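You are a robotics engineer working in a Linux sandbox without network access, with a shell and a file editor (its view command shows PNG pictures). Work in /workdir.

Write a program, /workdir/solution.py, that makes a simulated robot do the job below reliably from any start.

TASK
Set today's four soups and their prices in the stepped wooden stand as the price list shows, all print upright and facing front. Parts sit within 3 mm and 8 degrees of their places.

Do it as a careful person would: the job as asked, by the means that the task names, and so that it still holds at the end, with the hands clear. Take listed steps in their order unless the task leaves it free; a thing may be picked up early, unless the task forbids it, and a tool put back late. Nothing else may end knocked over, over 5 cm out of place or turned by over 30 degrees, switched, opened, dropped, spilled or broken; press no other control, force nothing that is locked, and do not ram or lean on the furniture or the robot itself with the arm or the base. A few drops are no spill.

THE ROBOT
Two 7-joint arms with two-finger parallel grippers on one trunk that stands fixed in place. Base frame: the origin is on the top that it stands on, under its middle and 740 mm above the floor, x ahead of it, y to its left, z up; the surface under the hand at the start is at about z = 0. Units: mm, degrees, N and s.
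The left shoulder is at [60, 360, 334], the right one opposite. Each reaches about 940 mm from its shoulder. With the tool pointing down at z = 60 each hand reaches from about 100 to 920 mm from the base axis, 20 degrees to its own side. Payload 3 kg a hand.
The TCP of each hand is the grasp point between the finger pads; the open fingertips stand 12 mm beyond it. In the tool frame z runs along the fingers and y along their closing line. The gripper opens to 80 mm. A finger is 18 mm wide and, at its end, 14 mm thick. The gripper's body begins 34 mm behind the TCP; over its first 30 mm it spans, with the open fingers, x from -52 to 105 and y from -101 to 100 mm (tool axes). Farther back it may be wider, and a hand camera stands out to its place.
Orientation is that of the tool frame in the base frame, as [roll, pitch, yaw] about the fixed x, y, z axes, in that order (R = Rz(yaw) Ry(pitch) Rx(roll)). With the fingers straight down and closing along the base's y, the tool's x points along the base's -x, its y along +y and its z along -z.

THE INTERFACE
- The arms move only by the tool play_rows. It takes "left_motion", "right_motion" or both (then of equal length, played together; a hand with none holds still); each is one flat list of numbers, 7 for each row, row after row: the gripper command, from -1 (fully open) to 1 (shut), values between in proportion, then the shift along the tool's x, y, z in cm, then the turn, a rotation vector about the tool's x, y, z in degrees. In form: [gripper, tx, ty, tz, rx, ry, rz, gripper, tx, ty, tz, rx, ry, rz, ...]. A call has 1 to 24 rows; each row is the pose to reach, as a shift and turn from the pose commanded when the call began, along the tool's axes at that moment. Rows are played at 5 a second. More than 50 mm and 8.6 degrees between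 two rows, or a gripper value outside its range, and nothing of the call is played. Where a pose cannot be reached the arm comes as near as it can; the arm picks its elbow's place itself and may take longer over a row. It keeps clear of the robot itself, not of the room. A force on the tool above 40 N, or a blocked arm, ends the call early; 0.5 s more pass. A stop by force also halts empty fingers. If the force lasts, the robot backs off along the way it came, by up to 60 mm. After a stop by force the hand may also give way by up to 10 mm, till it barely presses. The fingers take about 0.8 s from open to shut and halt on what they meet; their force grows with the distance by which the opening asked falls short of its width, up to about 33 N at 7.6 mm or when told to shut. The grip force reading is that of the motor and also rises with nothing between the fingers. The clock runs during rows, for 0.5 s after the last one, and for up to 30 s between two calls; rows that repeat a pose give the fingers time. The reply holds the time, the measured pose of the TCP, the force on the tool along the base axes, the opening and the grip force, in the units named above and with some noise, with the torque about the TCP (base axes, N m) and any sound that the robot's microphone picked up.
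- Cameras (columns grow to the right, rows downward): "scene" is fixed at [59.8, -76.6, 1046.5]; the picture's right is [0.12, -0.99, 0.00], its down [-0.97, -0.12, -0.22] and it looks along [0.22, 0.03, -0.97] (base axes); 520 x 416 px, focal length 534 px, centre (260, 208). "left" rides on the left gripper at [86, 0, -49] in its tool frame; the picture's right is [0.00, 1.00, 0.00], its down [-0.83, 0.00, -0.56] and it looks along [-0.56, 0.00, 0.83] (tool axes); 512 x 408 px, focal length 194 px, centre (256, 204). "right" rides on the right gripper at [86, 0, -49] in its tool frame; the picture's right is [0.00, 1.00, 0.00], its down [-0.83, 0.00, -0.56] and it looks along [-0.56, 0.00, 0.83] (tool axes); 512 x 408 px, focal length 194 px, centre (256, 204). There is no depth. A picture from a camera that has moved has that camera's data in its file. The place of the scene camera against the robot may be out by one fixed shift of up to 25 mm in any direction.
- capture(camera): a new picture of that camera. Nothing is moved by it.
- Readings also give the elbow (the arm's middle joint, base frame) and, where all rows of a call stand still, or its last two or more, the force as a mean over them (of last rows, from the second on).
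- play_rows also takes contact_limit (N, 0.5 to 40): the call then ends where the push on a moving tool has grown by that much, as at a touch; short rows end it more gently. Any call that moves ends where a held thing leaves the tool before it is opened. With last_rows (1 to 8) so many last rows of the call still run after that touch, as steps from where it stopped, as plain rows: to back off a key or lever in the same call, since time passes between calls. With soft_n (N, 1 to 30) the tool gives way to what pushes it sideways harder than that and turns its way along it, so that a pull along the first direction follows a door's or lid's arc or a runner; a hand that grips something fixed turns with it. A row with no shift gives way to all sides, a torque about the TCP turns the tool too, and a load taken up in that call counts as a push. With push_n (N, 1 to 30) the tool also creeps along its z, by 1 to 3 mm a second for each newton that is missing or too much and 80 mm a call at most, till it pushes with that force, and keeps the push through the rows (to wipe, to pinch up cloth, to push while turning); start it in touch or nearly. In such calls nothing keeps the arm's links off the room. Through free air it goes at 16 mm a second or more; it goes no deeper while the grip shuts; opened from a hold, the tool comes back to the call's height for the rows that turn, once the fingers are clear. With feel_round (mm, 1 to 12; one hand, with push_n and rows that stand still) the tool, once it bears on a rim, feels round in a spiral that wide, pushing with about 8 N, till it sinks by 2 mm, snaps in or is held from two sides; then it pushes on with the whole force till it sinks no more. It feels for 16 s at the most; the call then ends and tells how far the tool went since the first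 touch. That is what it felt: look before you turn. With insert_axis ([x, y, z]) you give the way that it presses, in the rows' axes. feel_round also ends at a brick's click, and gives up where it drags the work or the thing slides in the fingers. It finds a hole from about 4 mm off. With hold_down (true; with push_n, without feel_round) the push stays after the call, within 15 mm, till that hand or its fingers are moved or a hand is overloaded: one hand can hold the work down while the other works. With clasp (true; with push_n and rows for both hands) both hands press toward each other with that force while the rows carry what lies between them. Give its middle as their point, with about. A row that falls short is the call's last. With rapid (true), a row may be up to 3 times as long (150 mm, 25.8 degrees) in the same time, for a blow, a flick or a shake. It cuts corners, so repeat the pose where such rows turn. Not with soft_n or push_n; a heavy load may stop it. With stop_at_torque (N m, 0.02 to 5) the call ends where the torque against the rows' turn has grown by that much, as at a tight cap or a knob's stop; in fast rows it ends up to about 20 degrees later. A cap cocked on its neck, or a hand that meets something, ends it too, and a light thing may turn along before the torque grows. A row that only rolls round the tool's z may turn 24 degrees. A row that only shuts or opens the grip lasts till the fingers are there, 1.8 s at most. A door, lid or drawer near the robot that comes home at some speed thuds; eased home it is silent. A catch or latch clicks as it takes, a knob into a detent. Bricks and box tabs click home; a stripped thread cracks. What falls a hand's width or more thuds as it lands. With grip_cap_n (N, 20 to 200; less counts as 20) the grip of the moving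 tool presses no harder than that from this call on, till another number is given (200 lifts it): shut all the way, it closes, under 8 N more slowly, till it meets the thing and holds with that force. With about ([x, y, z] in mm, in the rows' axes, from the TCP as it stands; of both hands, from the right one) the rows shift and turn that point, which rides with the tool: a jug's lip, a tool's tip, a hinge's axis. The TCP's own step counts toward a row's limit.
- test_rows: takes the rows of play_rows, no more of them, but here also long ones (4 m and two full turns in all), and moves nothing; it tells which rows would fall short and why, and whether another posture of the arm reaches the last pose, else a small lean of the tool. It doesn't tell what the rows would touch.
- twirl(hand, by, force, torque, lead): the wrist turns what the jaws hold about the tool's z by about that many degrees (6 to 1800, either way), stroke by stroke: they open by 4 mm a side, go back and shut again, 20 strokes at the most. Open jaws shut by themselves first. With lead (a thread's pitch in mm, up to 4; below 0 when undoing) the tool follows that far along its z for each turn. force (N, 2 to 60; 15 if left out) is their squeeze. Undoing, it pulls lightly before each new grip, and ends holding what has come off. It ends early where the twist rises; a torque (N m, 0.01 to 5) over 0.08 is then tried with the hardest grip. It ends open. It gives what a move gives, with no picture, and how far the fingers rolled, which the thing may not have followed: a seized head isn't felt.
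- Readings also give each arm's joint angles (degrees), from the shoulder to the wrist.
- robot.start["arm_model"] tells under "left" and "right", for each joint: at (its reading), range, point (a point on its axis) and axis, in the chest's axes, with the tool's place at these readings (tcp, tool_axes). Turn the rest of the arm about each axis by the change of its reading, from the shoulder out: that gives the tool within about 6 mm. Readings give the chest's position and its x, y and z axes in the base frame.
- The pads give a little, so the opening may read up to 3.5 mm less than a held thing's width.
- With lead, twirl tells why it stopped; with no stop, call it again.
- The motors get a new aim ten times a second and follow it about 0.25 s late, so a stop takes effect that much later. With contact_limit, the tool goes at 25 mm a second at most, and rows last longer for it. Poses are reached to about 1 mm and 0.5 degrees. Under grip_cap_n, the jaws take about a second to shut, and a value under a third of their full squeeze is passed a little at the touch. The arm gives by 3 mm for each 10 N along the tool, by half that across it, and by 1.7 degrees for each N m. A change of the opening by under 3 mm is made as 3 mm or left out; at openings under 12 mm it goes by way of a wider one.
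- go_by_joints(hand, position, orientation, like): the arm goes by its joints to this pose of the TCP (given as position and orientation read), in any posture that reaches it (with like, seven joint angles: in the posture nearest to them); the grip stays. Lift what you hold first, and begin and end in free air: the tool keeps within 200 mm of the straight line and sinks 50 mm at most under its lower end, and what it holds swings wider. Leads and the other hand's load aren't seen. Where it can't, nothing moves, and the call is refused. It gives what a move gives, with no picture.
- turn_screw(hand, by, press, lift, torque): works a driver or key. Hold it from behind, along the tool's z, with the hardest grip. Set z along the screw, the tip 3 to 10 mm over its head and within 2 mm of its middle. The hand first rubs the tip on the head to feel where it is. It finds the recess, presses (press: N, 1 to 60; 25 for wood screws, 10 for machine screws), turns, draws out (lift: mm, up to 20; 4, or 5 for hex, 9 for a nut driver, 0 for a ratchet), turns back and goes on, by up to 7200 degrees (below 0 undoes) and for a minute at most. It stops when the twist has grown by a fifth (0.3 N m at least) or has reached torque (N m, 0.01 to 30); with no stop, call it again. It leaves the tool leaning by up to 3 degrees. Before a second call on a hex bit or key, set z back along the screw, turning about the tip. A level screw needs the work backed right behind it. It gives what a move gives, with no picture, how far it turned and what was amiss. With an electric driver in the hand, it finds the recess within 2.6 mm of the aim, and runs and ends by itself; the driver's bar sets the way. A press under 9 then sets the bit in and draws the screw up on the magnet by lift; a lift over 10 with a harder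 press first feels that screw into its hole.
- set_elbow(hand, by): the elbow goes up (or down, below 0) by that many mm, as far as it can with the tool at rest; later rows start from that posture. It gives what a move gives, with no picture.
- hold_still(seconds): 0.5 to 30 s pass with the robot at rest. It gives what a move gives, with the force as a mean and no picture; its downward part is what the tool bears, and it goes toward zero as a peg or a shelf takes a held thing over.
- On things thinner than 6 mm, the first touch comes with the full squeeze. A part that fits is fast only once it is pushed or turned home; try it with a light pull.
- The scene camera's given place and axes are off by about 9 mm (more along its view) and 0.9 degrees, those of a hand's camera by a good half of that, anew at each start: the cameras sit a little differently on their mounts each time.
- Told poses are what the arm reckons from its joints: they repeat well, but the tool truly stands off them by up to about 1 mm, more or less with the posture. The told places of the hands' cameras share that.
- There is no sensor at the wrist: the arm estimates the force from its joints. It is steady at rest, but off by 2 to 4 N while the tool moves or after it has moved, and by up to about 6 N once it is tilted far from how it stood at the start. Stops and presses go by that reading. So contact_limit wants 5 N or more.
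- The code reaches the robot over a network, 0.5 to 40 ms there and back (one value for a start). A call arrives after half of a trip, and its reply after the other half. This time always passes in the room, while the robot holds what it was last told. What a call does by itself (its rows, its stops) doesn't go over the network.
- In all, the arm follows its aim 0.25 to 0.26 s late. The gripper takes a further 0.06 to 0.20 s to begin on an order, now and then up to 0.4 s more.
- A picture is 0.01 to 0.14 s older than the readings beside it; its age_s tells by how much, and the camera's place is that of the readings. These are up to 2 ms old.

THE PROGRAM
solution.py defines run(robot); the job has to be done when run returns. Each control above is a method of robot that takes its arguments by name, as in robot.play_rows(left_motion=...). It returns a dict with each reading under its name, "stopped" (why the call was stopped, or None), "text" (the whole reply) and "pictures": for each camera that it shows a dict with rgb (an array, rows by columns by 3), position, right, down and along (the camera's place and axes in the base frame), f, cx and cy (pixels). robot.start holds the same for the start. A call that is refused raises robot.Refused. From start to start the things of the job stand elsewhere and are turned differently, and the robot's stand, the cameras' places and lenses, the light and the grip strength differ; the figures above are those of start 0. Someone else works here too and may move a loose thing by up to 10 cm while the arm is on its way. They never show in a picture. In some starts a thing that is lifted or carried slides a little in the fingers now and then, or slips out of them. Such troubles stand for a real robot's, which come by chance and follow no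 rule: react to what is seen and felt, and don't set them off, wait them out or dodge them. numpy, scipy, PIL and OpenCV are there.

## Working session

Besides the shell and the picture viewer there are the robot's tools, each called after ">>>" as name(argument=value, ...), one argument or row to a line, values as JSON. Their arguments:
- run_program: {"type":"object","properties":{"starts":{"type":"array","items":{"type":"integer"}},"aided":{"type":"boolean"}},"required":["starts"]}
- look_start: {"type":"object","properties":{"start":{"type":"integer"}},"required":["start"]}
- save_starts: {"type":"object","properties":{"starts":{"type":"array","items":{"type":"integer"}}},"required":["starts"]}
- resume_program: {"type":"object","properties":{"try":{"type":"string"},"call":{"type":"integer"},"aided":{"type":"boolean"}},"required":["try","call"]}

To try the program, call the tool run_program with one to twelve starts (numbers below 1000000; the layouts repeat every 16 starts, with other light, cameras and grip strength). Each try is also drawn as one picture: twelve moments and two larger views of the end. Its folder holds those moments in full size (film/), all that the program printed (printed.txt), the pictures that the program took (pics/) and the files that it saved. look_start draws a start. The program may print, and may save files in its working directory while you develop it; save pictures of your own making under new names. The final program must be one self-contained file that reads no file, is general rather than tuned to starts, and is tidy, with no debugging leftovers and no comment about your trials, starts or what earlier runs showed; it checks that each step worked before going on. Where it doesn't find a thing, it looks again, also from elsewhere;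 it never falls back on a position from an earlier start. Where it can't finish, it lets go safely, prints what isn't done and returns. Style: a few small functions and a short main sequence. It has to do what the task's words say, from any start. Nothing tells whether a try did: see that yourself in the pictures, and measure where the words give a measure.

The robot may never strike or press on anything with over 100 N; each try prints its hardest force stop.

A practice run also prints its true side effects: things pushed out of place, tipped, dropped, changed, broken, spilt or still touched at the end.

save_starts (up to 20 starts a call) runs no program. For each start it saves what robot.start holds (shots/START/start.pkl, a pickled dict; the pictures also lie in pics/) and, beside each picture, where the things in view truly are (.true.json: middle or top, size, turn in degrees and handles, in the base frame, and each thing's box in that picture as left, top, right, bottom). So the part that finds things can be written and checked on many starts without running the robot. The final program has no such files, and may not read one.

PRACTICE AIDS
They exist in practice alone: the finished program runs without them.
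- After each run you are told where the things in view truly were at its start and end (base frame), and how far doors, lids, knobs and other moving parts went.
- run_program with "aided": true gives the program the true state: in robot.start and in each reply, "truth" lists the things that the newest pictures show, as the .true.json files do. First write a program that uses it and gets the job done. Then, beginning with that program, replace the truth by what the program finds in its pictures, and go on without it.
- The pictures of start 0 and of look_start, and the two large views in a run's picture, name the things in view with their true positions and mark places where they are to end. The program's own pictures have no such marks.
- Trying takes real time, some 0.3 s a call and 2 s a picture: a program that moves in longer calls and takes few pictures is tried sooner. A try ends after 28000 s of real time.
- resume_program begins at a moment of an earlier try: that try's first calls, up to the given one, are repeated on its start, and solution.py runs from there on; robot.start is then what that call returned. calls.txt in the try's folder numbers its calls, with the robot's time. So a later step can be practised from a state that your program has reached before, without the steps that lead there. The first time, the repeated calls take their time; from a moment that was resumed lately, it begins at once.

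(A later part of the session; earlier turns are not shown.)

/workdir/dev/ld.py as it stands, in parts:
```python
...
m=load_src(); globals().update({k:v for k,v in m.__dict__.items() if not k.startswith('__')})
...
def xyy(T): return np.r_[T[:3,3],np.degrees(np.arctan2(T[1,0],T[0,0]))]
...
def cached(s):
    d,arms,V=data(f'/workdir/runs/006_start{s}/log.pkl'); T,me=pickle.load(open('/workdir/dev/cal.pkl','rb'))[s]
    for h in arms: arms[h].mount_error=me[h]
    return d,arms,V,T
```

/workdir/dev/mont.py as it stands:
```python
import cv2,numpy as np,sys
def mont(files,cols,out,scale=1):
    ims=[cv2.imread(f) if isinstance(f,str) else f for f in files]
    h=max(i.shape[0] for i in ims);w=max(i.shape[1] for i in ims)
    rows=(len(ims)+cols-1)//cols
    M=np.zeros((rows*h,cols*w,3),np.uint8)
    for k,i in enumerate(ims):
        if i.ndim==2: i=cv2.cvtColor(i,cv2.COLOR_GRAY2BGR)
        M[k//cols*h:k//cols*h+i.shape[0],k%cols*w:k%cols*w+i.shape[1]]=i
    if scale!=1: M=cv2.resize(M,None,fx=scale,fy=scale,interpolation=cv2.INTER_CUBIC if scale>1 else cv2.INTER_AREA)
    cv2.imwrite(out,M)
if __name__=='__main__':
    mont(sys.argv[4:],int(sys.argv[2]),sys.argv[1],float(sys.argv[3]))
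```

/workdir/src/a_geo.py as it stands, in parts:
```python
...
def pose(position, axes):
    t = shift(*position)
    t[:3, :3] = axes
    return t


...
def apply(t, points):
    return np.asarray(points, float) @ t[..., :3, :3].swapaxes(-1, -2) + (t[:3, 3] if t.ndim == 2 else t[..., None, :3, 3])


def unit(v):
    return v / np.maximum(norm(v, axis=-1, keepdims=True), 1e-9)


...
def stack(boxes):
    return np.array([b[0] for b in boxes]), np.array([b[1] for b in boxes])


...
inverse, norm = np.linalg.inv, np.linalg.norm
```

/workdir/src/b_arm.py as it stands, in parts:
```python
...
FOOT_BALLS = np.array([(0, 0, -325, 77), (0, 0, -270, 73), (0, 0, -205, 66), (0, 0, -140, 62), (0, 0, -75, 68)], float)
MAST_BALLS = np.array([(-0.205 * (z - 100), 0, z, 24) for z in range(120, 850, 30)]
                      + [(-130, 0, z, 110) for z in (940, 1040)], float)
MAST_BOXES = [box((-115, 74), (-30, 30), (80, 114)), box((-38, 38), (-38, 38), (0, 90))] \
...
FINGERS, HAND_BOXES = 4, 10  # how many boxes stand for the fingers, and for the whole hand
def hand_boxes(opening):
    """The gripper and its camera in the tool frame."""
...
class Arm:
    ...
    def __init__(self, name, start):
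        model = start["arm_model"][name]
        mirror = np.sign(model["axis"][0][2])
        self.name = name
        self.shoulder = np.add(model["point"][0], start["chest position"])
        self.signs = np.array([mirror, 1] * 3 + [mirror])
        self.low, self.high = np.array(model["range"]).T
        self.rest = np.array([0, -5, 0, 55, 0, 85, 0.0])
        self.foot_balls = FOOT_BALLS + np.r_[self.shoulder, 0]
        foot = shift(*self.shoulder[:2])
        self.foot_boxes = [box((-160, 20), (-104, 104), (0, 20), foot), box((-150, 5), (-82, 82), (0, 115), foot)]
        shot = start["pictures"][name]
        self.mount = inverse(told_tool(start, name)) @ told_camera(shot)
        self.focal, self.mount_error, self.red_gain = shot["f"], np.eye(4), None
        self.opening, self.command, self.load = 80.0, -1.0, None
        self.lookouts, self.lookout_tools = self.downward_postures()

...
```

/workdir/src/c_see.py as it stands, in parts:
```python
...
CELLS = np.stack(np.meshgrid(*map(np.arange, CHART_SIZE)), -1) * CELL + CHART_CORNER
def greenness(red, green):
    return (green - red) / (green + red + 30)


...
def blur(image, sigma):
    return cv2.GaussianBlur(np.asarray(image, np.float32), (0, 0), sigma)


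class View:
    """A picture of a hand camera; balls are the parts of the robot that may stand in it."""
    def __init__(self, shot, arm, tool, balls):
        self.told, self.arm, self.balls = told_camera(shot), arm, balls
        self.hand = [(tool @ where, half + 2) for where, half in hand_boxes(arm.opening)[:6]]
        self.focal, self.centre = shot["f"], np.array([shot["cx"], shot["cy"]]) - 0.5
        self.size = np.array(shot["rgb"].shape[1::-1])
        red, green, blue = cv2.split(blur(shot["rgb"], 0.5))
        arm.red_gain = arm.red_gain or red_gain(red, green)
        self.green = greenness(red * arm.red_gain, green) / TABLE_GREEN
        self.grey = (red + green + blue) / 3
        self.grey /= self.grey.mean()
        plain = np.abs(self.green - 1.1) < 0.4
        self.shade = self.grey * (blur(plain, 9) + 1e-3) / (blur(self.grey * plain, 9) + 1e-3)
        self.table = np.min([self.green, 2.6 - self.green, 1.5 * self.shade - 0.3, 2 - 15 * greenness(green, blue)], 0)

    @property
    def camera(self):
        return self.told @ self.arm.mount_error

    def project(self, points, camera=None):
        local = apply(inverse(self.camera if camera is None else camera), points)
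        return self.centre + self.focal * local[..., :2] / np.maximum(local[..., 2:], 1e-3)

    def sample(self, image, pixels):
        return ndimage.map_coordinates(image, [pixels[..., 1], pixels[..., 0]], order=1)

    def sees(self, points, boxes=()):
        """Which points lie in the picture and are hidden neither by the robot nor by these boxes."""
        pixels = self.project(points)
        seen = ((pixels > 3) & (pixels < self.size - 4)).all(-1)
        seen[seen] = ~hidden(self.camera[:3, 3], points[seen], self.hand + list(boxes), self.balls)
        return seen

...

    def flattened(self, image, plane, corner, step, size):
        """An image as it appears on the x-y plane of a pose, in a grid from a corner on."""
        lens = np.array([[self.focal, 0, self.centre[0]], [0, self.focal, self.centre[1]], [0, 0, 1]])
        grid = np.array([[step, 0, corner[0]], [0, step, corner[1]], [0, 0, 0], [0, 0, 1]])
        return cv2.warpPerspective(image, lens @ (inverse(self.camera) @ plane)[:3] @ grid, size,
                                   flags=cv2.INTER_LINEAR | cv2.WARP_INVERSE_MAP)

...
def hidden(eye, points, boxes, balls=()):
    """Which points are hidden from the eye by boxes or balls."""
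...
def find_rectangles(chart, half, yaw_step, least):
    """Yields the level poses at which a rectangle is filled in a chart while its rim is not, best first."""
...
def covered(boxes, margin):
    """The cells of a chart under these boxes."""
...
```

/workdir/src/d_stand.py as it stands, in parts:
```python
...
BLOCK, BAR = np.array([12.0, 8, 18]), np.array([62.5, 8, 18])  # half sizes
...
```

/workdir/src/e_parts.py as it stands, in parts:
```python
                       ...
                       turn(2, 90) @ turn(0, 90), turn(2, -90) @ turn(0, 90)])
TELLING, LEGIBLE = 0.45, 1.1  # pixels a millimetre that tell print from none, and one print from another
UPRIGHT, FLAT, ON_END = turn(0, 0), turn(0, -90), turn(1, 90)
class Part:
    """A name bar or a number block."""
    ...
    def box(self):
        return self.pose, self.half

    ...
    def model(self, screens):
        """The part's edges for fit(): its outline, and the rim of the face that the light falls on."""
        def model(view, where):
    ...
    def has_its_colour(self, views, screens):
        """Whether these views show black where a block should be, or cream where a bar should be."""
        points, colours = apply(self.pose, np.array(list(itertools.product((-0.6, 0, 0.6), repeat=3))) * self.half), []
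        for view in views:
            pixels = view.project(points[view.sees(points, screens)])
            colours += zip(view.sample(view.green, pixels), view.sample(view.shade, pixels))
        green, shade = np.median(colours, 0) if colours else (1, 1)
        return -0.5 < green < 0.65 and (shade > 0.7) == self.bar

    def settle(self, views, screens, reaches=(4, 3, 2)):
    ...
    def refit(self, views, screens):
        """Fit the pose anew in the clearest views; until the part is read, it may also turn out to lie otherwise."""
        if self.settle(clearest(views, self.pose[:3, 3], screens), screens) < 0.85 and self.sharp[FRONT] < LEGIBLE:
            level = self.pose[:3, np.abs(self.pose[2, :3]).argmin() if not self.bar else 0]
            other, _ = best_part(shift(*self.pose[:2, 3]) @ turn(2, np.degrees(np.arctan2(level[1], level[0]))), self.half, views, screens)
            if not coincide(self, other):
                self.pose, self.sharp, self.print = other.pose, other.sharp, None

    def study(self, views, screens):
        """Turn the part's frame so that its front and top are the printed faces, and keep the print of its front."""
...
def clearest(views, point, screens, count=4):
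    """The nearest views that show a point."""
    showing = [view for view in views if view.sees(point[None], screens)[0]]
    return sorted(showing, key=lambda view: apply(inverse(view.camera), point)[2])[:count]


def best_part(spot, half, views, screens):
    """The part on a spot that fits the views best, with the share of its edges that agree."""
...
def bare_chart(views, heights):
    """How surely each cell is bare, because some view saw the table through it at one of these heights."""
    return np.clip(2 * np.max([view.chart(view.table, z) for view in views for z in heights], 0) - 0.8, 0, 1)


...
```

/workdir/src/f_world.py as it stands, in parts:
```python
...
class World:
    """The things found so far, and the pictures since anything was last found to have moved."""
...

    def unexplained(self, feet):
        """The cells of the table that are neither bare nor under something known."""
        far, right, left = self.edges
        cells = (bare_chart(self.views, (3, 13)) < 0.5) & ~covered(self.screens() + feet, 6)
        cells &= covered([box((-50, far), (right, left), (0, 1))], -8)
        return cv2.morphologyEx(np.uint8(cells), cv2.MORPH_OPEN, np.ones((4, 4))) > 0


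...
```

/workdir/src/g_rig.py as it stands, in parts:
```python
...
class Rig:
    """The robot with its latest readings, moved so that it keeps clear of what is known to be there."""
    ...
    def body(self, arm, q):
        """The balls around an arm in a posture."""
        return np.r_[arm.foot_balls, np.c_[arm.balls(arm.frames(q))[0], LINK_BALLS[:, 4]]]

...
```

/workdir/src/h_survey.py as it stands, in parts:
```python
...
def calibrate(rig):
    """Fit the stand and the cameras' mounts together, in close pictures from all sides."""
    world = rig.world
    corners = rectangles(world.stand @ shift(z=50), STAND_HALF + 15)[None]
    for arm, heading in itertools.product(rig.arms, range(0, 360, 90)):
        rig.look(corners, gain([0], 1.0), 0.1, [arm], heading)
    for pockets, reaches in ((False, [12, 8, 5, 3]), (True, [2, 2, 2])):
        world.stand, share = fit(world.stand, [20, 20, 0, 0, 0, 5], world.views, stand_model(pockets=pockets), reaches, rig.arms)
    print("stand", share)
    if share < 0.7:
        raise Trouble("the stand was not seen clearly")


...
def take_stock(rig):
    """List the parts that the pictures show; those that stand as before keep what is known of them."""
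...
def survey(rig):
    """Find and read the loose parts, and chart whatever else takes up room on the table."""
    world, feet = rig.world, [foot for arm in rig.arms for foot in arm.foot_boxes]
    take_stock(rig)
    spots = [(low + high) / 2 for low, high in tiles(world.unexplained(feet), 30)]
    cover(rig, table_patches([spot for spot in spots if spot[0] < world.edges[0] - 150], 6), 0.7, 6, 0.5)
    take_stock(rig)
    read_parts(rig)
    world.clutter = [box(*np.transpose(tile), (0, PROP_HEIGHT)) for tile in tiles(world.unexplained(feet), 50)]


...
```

```bash
cd /workdir/dev && cat >> ld.py <<'EOF'
def survey_log(path):
    d=pickle.load(open(path+'/log.pkl','rb'))
    class R: start=d['start']
    w=World(); rig=Rig(R,w); A={a.name:a for a in rig.arms}
    for h in A: A[h].mount_error=d['mounts'][h]
    for s in d['shots']:
        A[s['name']].opening=s['opening']
        v=View(s,A[s['name']],s['tool'],np.concatenate([MAST_BALLS]+[rig.body(a,q) for a,q in zip(rig.arms,s['q'])])); v.raw=s['rgb']; w.views.append(v)
    for a in rig.arms: a.opening=80.
    w.stand,w.board,w.edges,w.clutter,w.wanted=[d[k] for k in('stand','board','edges','clutter','wanted')]
    for bar,P,sh,pr in d['parts']:
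        p=Part(BAR if bar else BLOCK,P); p.sharp,p.print=sh,pr; w.parts.append(p)
    return d,rig,w
def draw_world(w,truth=(),bg=None):
    if bg is None: bg=bare_chart(w.views,(3,13))
    im=cv2.cvtColor(np.uint8(60+195*bg.T[::-1,::-1]).copy(),cv2.COLOR_GRAY2BGR)
    px=lambda p:np.int32(np.c_[799-(p[:,1]+800)/2,449-(p[:,0]+100)/2])
    def dr(b,c):
        pts=apply(b[0],b[1]*np.array(list(m.itertools.product((-1,1),repeat=3)))); cv2.polylines(im,[cv2.convexHull(px(pts))],True,c,1)
    for b in w.clutter: dr(b,(255,120,0))
    for p in w.parts:
        dr(p.box,(0,160,0)); a=px(apply(p.pose,[(0,0,0),(0,-30,0)])); cv2.line(im,tuple(map(int,a[0])),tuple(map(int,a[1])),(0,0,255))
        cv2.putText(im,'%.1f'%p.sharp[0],tuple(map(int,a[0]+(8,-6))),0,.35,(200,0,200))
    return im
EOF
cat > t16.py <<'EOF'
from ld import *
ims=[]
for r in sys.argv[1:]:
    d,rig,w=survey_log('/workdir/runs/'+r); ims.append(draw_world(w)); print(len(d['truth']))
mont(ims,2,'a.png')
EOF
python t16.py 007_start32 007_start33; grep -c go_by /workdir/runs/007_start32/calls.txt; sed -n 20,45p /workdir/runs/007_start32/calls.txt | cut -c1-200
```

```text
18
16
128
20 42.0 s go_by_joints
21 42.0 s capture
22 44.3 s go_by_joints
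23 44.3 s capture
24 47.7 s go_by_joints
25 47.7 s capture
26 51.0 s go_by_joints
27 53.4 s go_by_joints
28 53.5 s capture
29 55.3 s go_by_joints
30 55.4 s capture
31 58.4 s go_by_joints
32 58.4 s capture
33 65.0 s go_by_joints
34 65.0 s capture
35 69.7 s go_by_joints
36 72.1 s go_by_joints
37 72.1 s capture
38 86.3 s go_by_joints
39 86.3 s capture
40 90.2 s go_by_joints
41 92.2 s go_by_joints
42 94.2 s go_by_joints
43 94.3 s capture
44 96.7 s go_by_joints
45 98.7 s go_by_joints
```

View /workdir/dev/a.png

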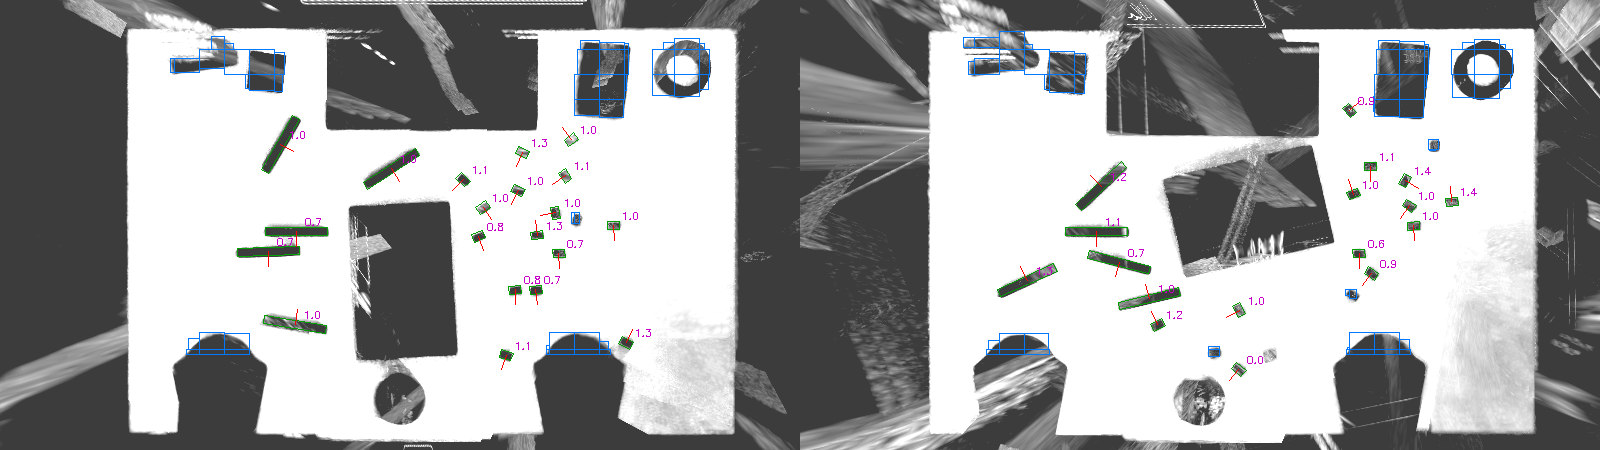

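```bash
cd /workdir && python - <<'EOF'
s=open('src/c_see.py').read()
s=s.replace('''        self.table = np.min([self.green, 2.6 - self.green, 1.5 * self.shade - 0.3, 2 - 15 * greenness(green, blue)], 0)
''','''        self.table = np.min([self.green, 1.5 * self.shade - 0.3, 2 - 15 * greenness(green, blue)], 0)
        self.table[self.robot_mask() | (blur(self.green > 1.9, 2) > 0.03)] = 0
''')
s=s.replace('''    def flattened(''','''    def robot_mask(self):
        """The pixels in which the robot may show."""
        pixels = np.stack(np.meshgrid(*[np.arange(2, size, 4) for size in self.size]), -1)
        ends = apply(self.camera, 1000 * np.dstack([(pixels - self.centre) / self.focal, np.ones(pixels.shape[:2])]))
        mask = hidden(self.camera[:3, 3], ends.reshape(-1, 3), self.hand, self.balls).reshape(pixels.shape[:2])
        return cv2.resize(cv2.dilate(np.uint8(mask), np.ones((7, 7))), self.size.tolist(), interpolation=cv2.INTER_NEAREST) > 0

    def flattened(''')
s=s.replace("self.hand = [(tool @ where, half + 2) for where, half in hand_boxes(arm.opening)[:6]]","self.hand = [(tool @ where, half + 2) for where, half in hand_boxes(arm.opening)[:FINGERS + 2]]")
open('src/c_see.py','w').write(s)
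EOF
cd dev; cat > t17.py <<'EOF'
from ld import *
d,rig,w=survey_log('/workdir/runs/007_start33'); ims=[]
for v in w.views[15:39:2]:
    im=v.raw[...,::-1].copy(); mk=v.robot_mask(); im[mk,2]=np.minimum(im[mk,2].astype(int)+60,255); ims.append(im)
mont(ims,4,'a.png',.8)
EOF
python t17.py
```

```text
(no output)
```

View /workdir/dev/a.png

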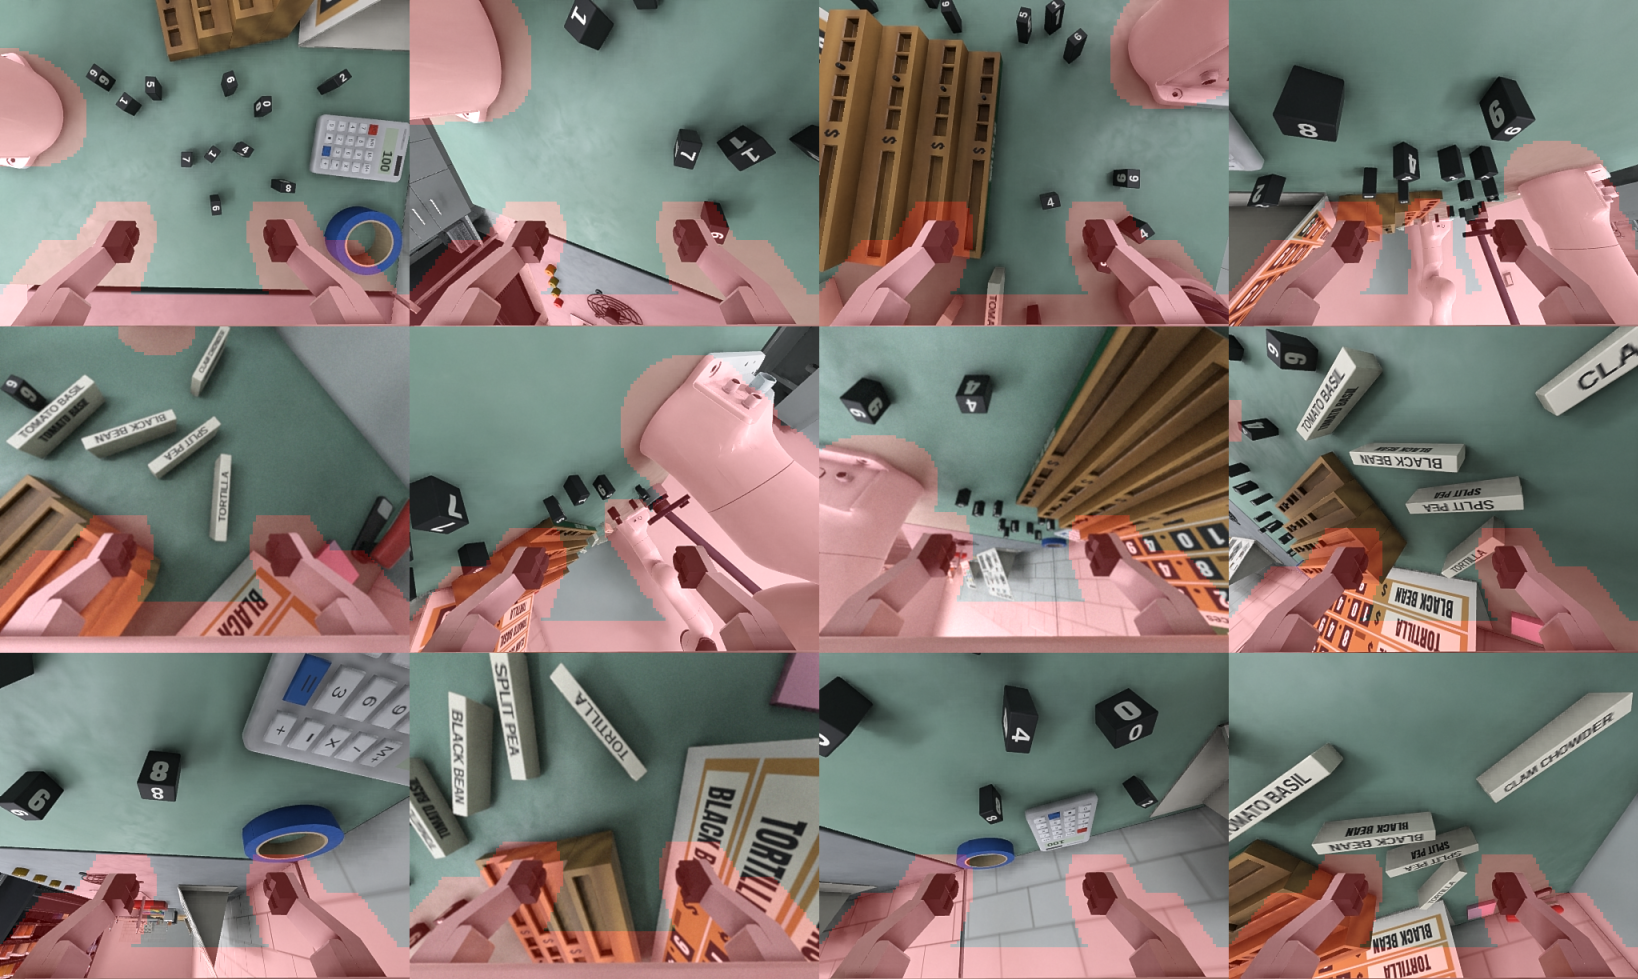

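```bash
cd /workdir/dev; cat > t18.py <<'EOF'
from ld import *
ims=[]
for r in sys.argv[1:]:
    d,rig,w=survey_log('/workdir/runs/'+r); allv=w.views; w.views=allv[:21]; w.parts=[]; rest=allv[21:]
    take_stock(rig); print(r,'found',len(w.parts))
    for v in rest:
        w.views.append(v)
        for part in list(w.parts):
            screens = w.screens(part)
            if v in clearest(w.views, part.pose[:3, 3], screens):
                if not part.has_its_colour([v], screens):
                    pts=apply(part.pose, np.array(list(m.itertools.product((-0.6, 0, 0.6), repeat=3))) * part.half); px=v.project(pts[v.sees(pts,screens)])
                    print('colour',xyy(part.pose),len(px),np.median(v.sample(v.green,px)).round(2),np.median(v.sample(v.shade,px)).round(2))
                part.refit(w.views, screens); part.study(w.views, screens)
    ims.append(draw_world(w))
mont(ims,2,'a.png')
EOF
python t18.py 007_start32 007_start33 2>&1 | cut -c1-200 | head -30
```

```text
007_start32 found 18
colour [ 356.98 -355.42   18.    163.07] 27 0.37 0.82
007_start33 found 20
colour [  86.92 -140.45   18.    101.54] 27 0.41 0.9
colour [ 92.23 -31.97  18.   -79.86] 27 0.02 0.77
colour [ 506.52 -470.5    18.    175.5 ] 23 0.3 0.78
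```

View /workdir/dev/a.png

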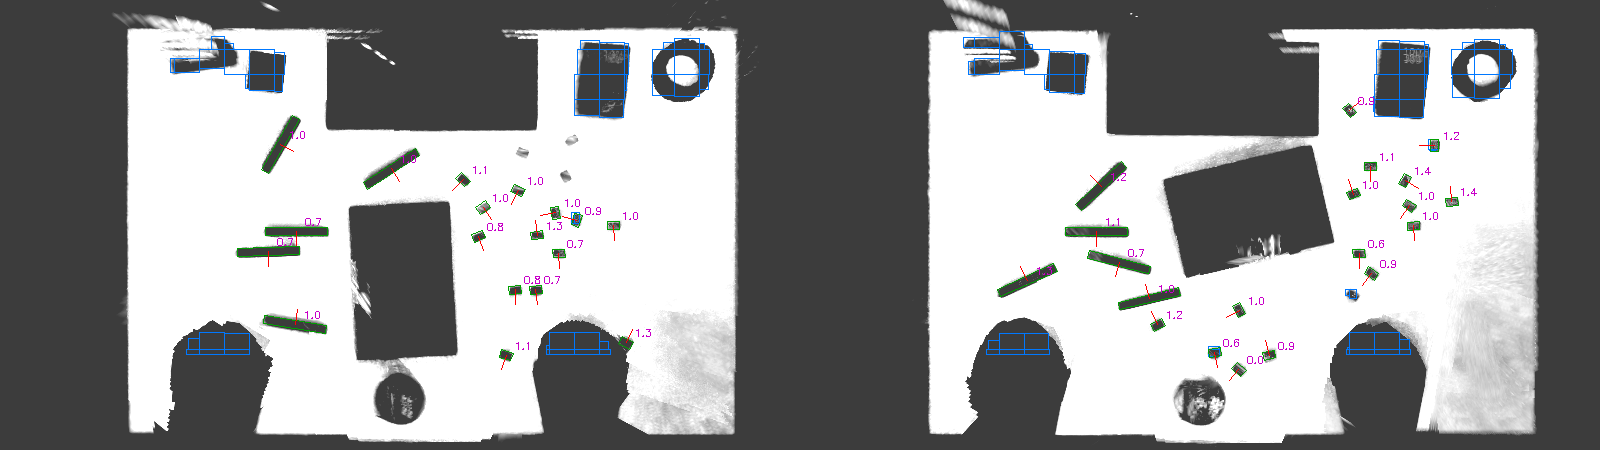

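```bash
cd /workdir && python - <<'EOF'
s=open('src/c_see.py').read()
i=s.index('    def robot_mask'); j=s.index('    def flattened')
s=s[:i]+'''    def doubtful(self):
        """The pixels that may show the robot, or show the table too coarsely."""
        pixels, eye = np.stack(np.meshgrid(*[np.arange(2, size, 4) for size in self.size]), -1), self.camera[:3, 3]
        ends = apply(self.camera, 650 * np.dstack([(pixels - self.centre) / self.focal, np.ones(pixels.shape[:2])]))
        hand, body = (hidden(eye, ends.reshape(-1, 3), *screens).reshape(pixels.shape[:2])
                      for screens in ((self.hand,), (MAST_BOXES, self.balls)))
        mask = cv2.dilate(np.uint8(hand), np.ones((7, 7))) | body | (ends[..., 2] > 0) | (unit(ends - eye)[..., 2] > -0.4)
        return cv2.resize(mask, self.size.tolist(), interpolation=cv2.INTER_NEAREST) > 0

'''+s[j:]
s=s.replace("self.robot_mask()","self.doubtful()")
open('src/c_see.py','w').write(s)
s=open('src/e_parts.py').read()
s=s.replace('''        green, shade = np.median(colours, 0) if colours else (1, 1)
        return -0.5 < green < 0.65 and (shade > 0.7) == self.bar
''','''        green, shade = np.transpose(colours or [(1, 1)])
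        return -0.5 < np.median(green) < 0.65 and (np.median(shade) > 0.6 if self.bar else np.percentile(shade, 20) < 0.65)
''')
s=s.replace("TELLING, LEGIBLE = 0.45, 1.1","TELLING, LEGIBLE = 0.45, 0.9")
open('src/e_parts.py','w').write(s)
s=open('src/b_arm.py').read()
s=s.replace("self.foot_boxes = [box((-160, 20), (-104, 104), (0, 20), foot),","self.foot_boxes = [box((-160, 20), (-104, 104), (0, 20), foot),")
open('src/b_arm.py','w').write(s)
s=open('src/f_world.py').read()
s=s.replace('''    def unexplained(self, feet):''','''    def unexplained(self, arms):''').replace('''~covered(self.screens() + feet, 6)
''','''~covered(self.screens(), 6)
        for arm in arms:
            cells &= ~covered(arm.foot_boxes, 6) & (norm(CELLS - arm.shoulder[:2], axis=2) > FOOT_BALLS[0, 3] + 6)
''')
open('src/f_world.py','w').write(s)
s=open('src/h_survey.py').read()
s=s.replace("    world, feet = rig.world, [foot for arm in rig.arms for foot in arm.foot_boxes]\n","    world = rig.world\n").replace("unexplained(feet)","unexplained(rig.arms)")
open('src/h_survey.py','w').write(s)
EOF
cd dev; sed -i 's/    ims.append(draw_world(w))/    w.clutter=[box(*np.transpose(t), (0, 60)) for t in tiles(w.unexplained(rig.arms), 50)]; ims.append(draw_world(w))/' t18.py; python t18.py 007_start32 007_start33 2>&1 | cut -c1-200 | head -30
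```

```text
007_start32 found 18
007_start33 found 20
```

View /workdir/dev/a.png

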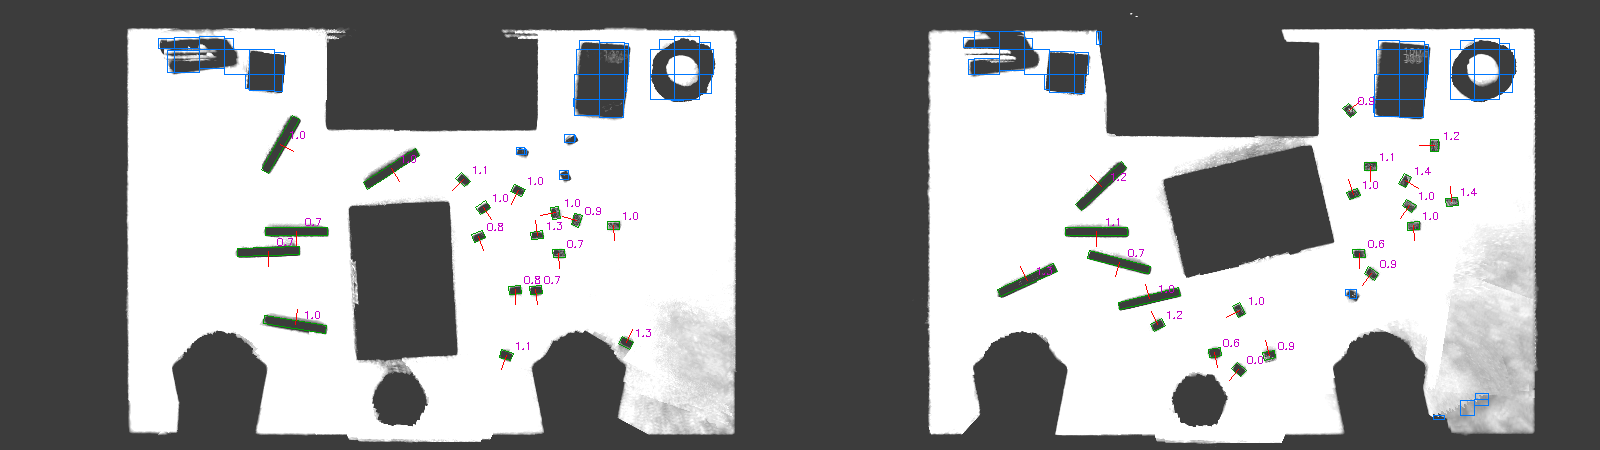

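```bash
cd /workdir/dev; cat > t19.py <<'EOF'
from ld import *
ims=[]
for r,spots in(('007_start32',[(493,-247),(517,-345),(446,-334)]),('007_start33',[(208,-306)])):
    d,rig,w=survey_log('/workdir/runs/'+r); w.views=w.views[:21]; w.parts=[]; scr=w.screens()
    disc=cv2.getStructuringElement(cv2.MORPH_ELLIPSE, (27, 27))
    small = cv2.morphologyEx(1 - bare_chart(w.views, (3,18,33)), cv2.MORPH_TOPHAT, disc)
    C=list(find_rectangles(small,(13,9),15,0.2))
    for s in spots:
        c,sc=min(C,key=lambda c:norm(c[0][:2,3]-s)); p,sh=best_part(c,BLOCK,w.views,scr); V=clearest(w.views,p.pose[:3,3],scr)
        print(s,xyy(c),round(sc,2),xyy(p.pose),round(sh,2),p.has_its_colour(V,scr),[round(apply(inverse(v.camera),p.pose[:3,3])[2]) for v in V])
        for v in V:
            px=v.project(p.pose[:3,3]); im=cv2.getRectSubPix(v.raw[...,::-1].copy(),(50,50),tuple(map(float,px))); im=cv2.resize(im,None,fx=4,fy=4,interpolation=cv2.INTER_CUBIC)
            for _,e,_ in p.model(scr)(v,p.pose):
                for q in v.project(apply(p.pose,e[:,0])): cv2.circle(im,tuple(np.int32((q-px+25)*4)),1,(0,0,255),-1)
            ims.append(im)
mont(ims,8,'a.png')
EOF
python t19.py 2>&1 | cut -c1-200 | head -30
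```

```text
(493, -247) [ 494. -246.    0.   90.] 0.76 [ 494.73 -247.18   18.     82.56] 0.4 True [126, 181, 205, 250]
(517, -345) [ 518. -346.    0.   90.] 0.68 [ 518.03 -345.15   18.    114.38] 0.5 True [94, 262, 420, 472]
(446, -334) [ 446. -334.    0.    0.] 0.76 [ 446.49 -332.44   18.      2.88] 0.34 True [129, 215, 261, 312]
(208, -306) [ 208. -306.    0.   90.] 0.82 [ 207.88 -306.21   18.    174.6 ] 0.45 True [232, 235, 247, 399]
```

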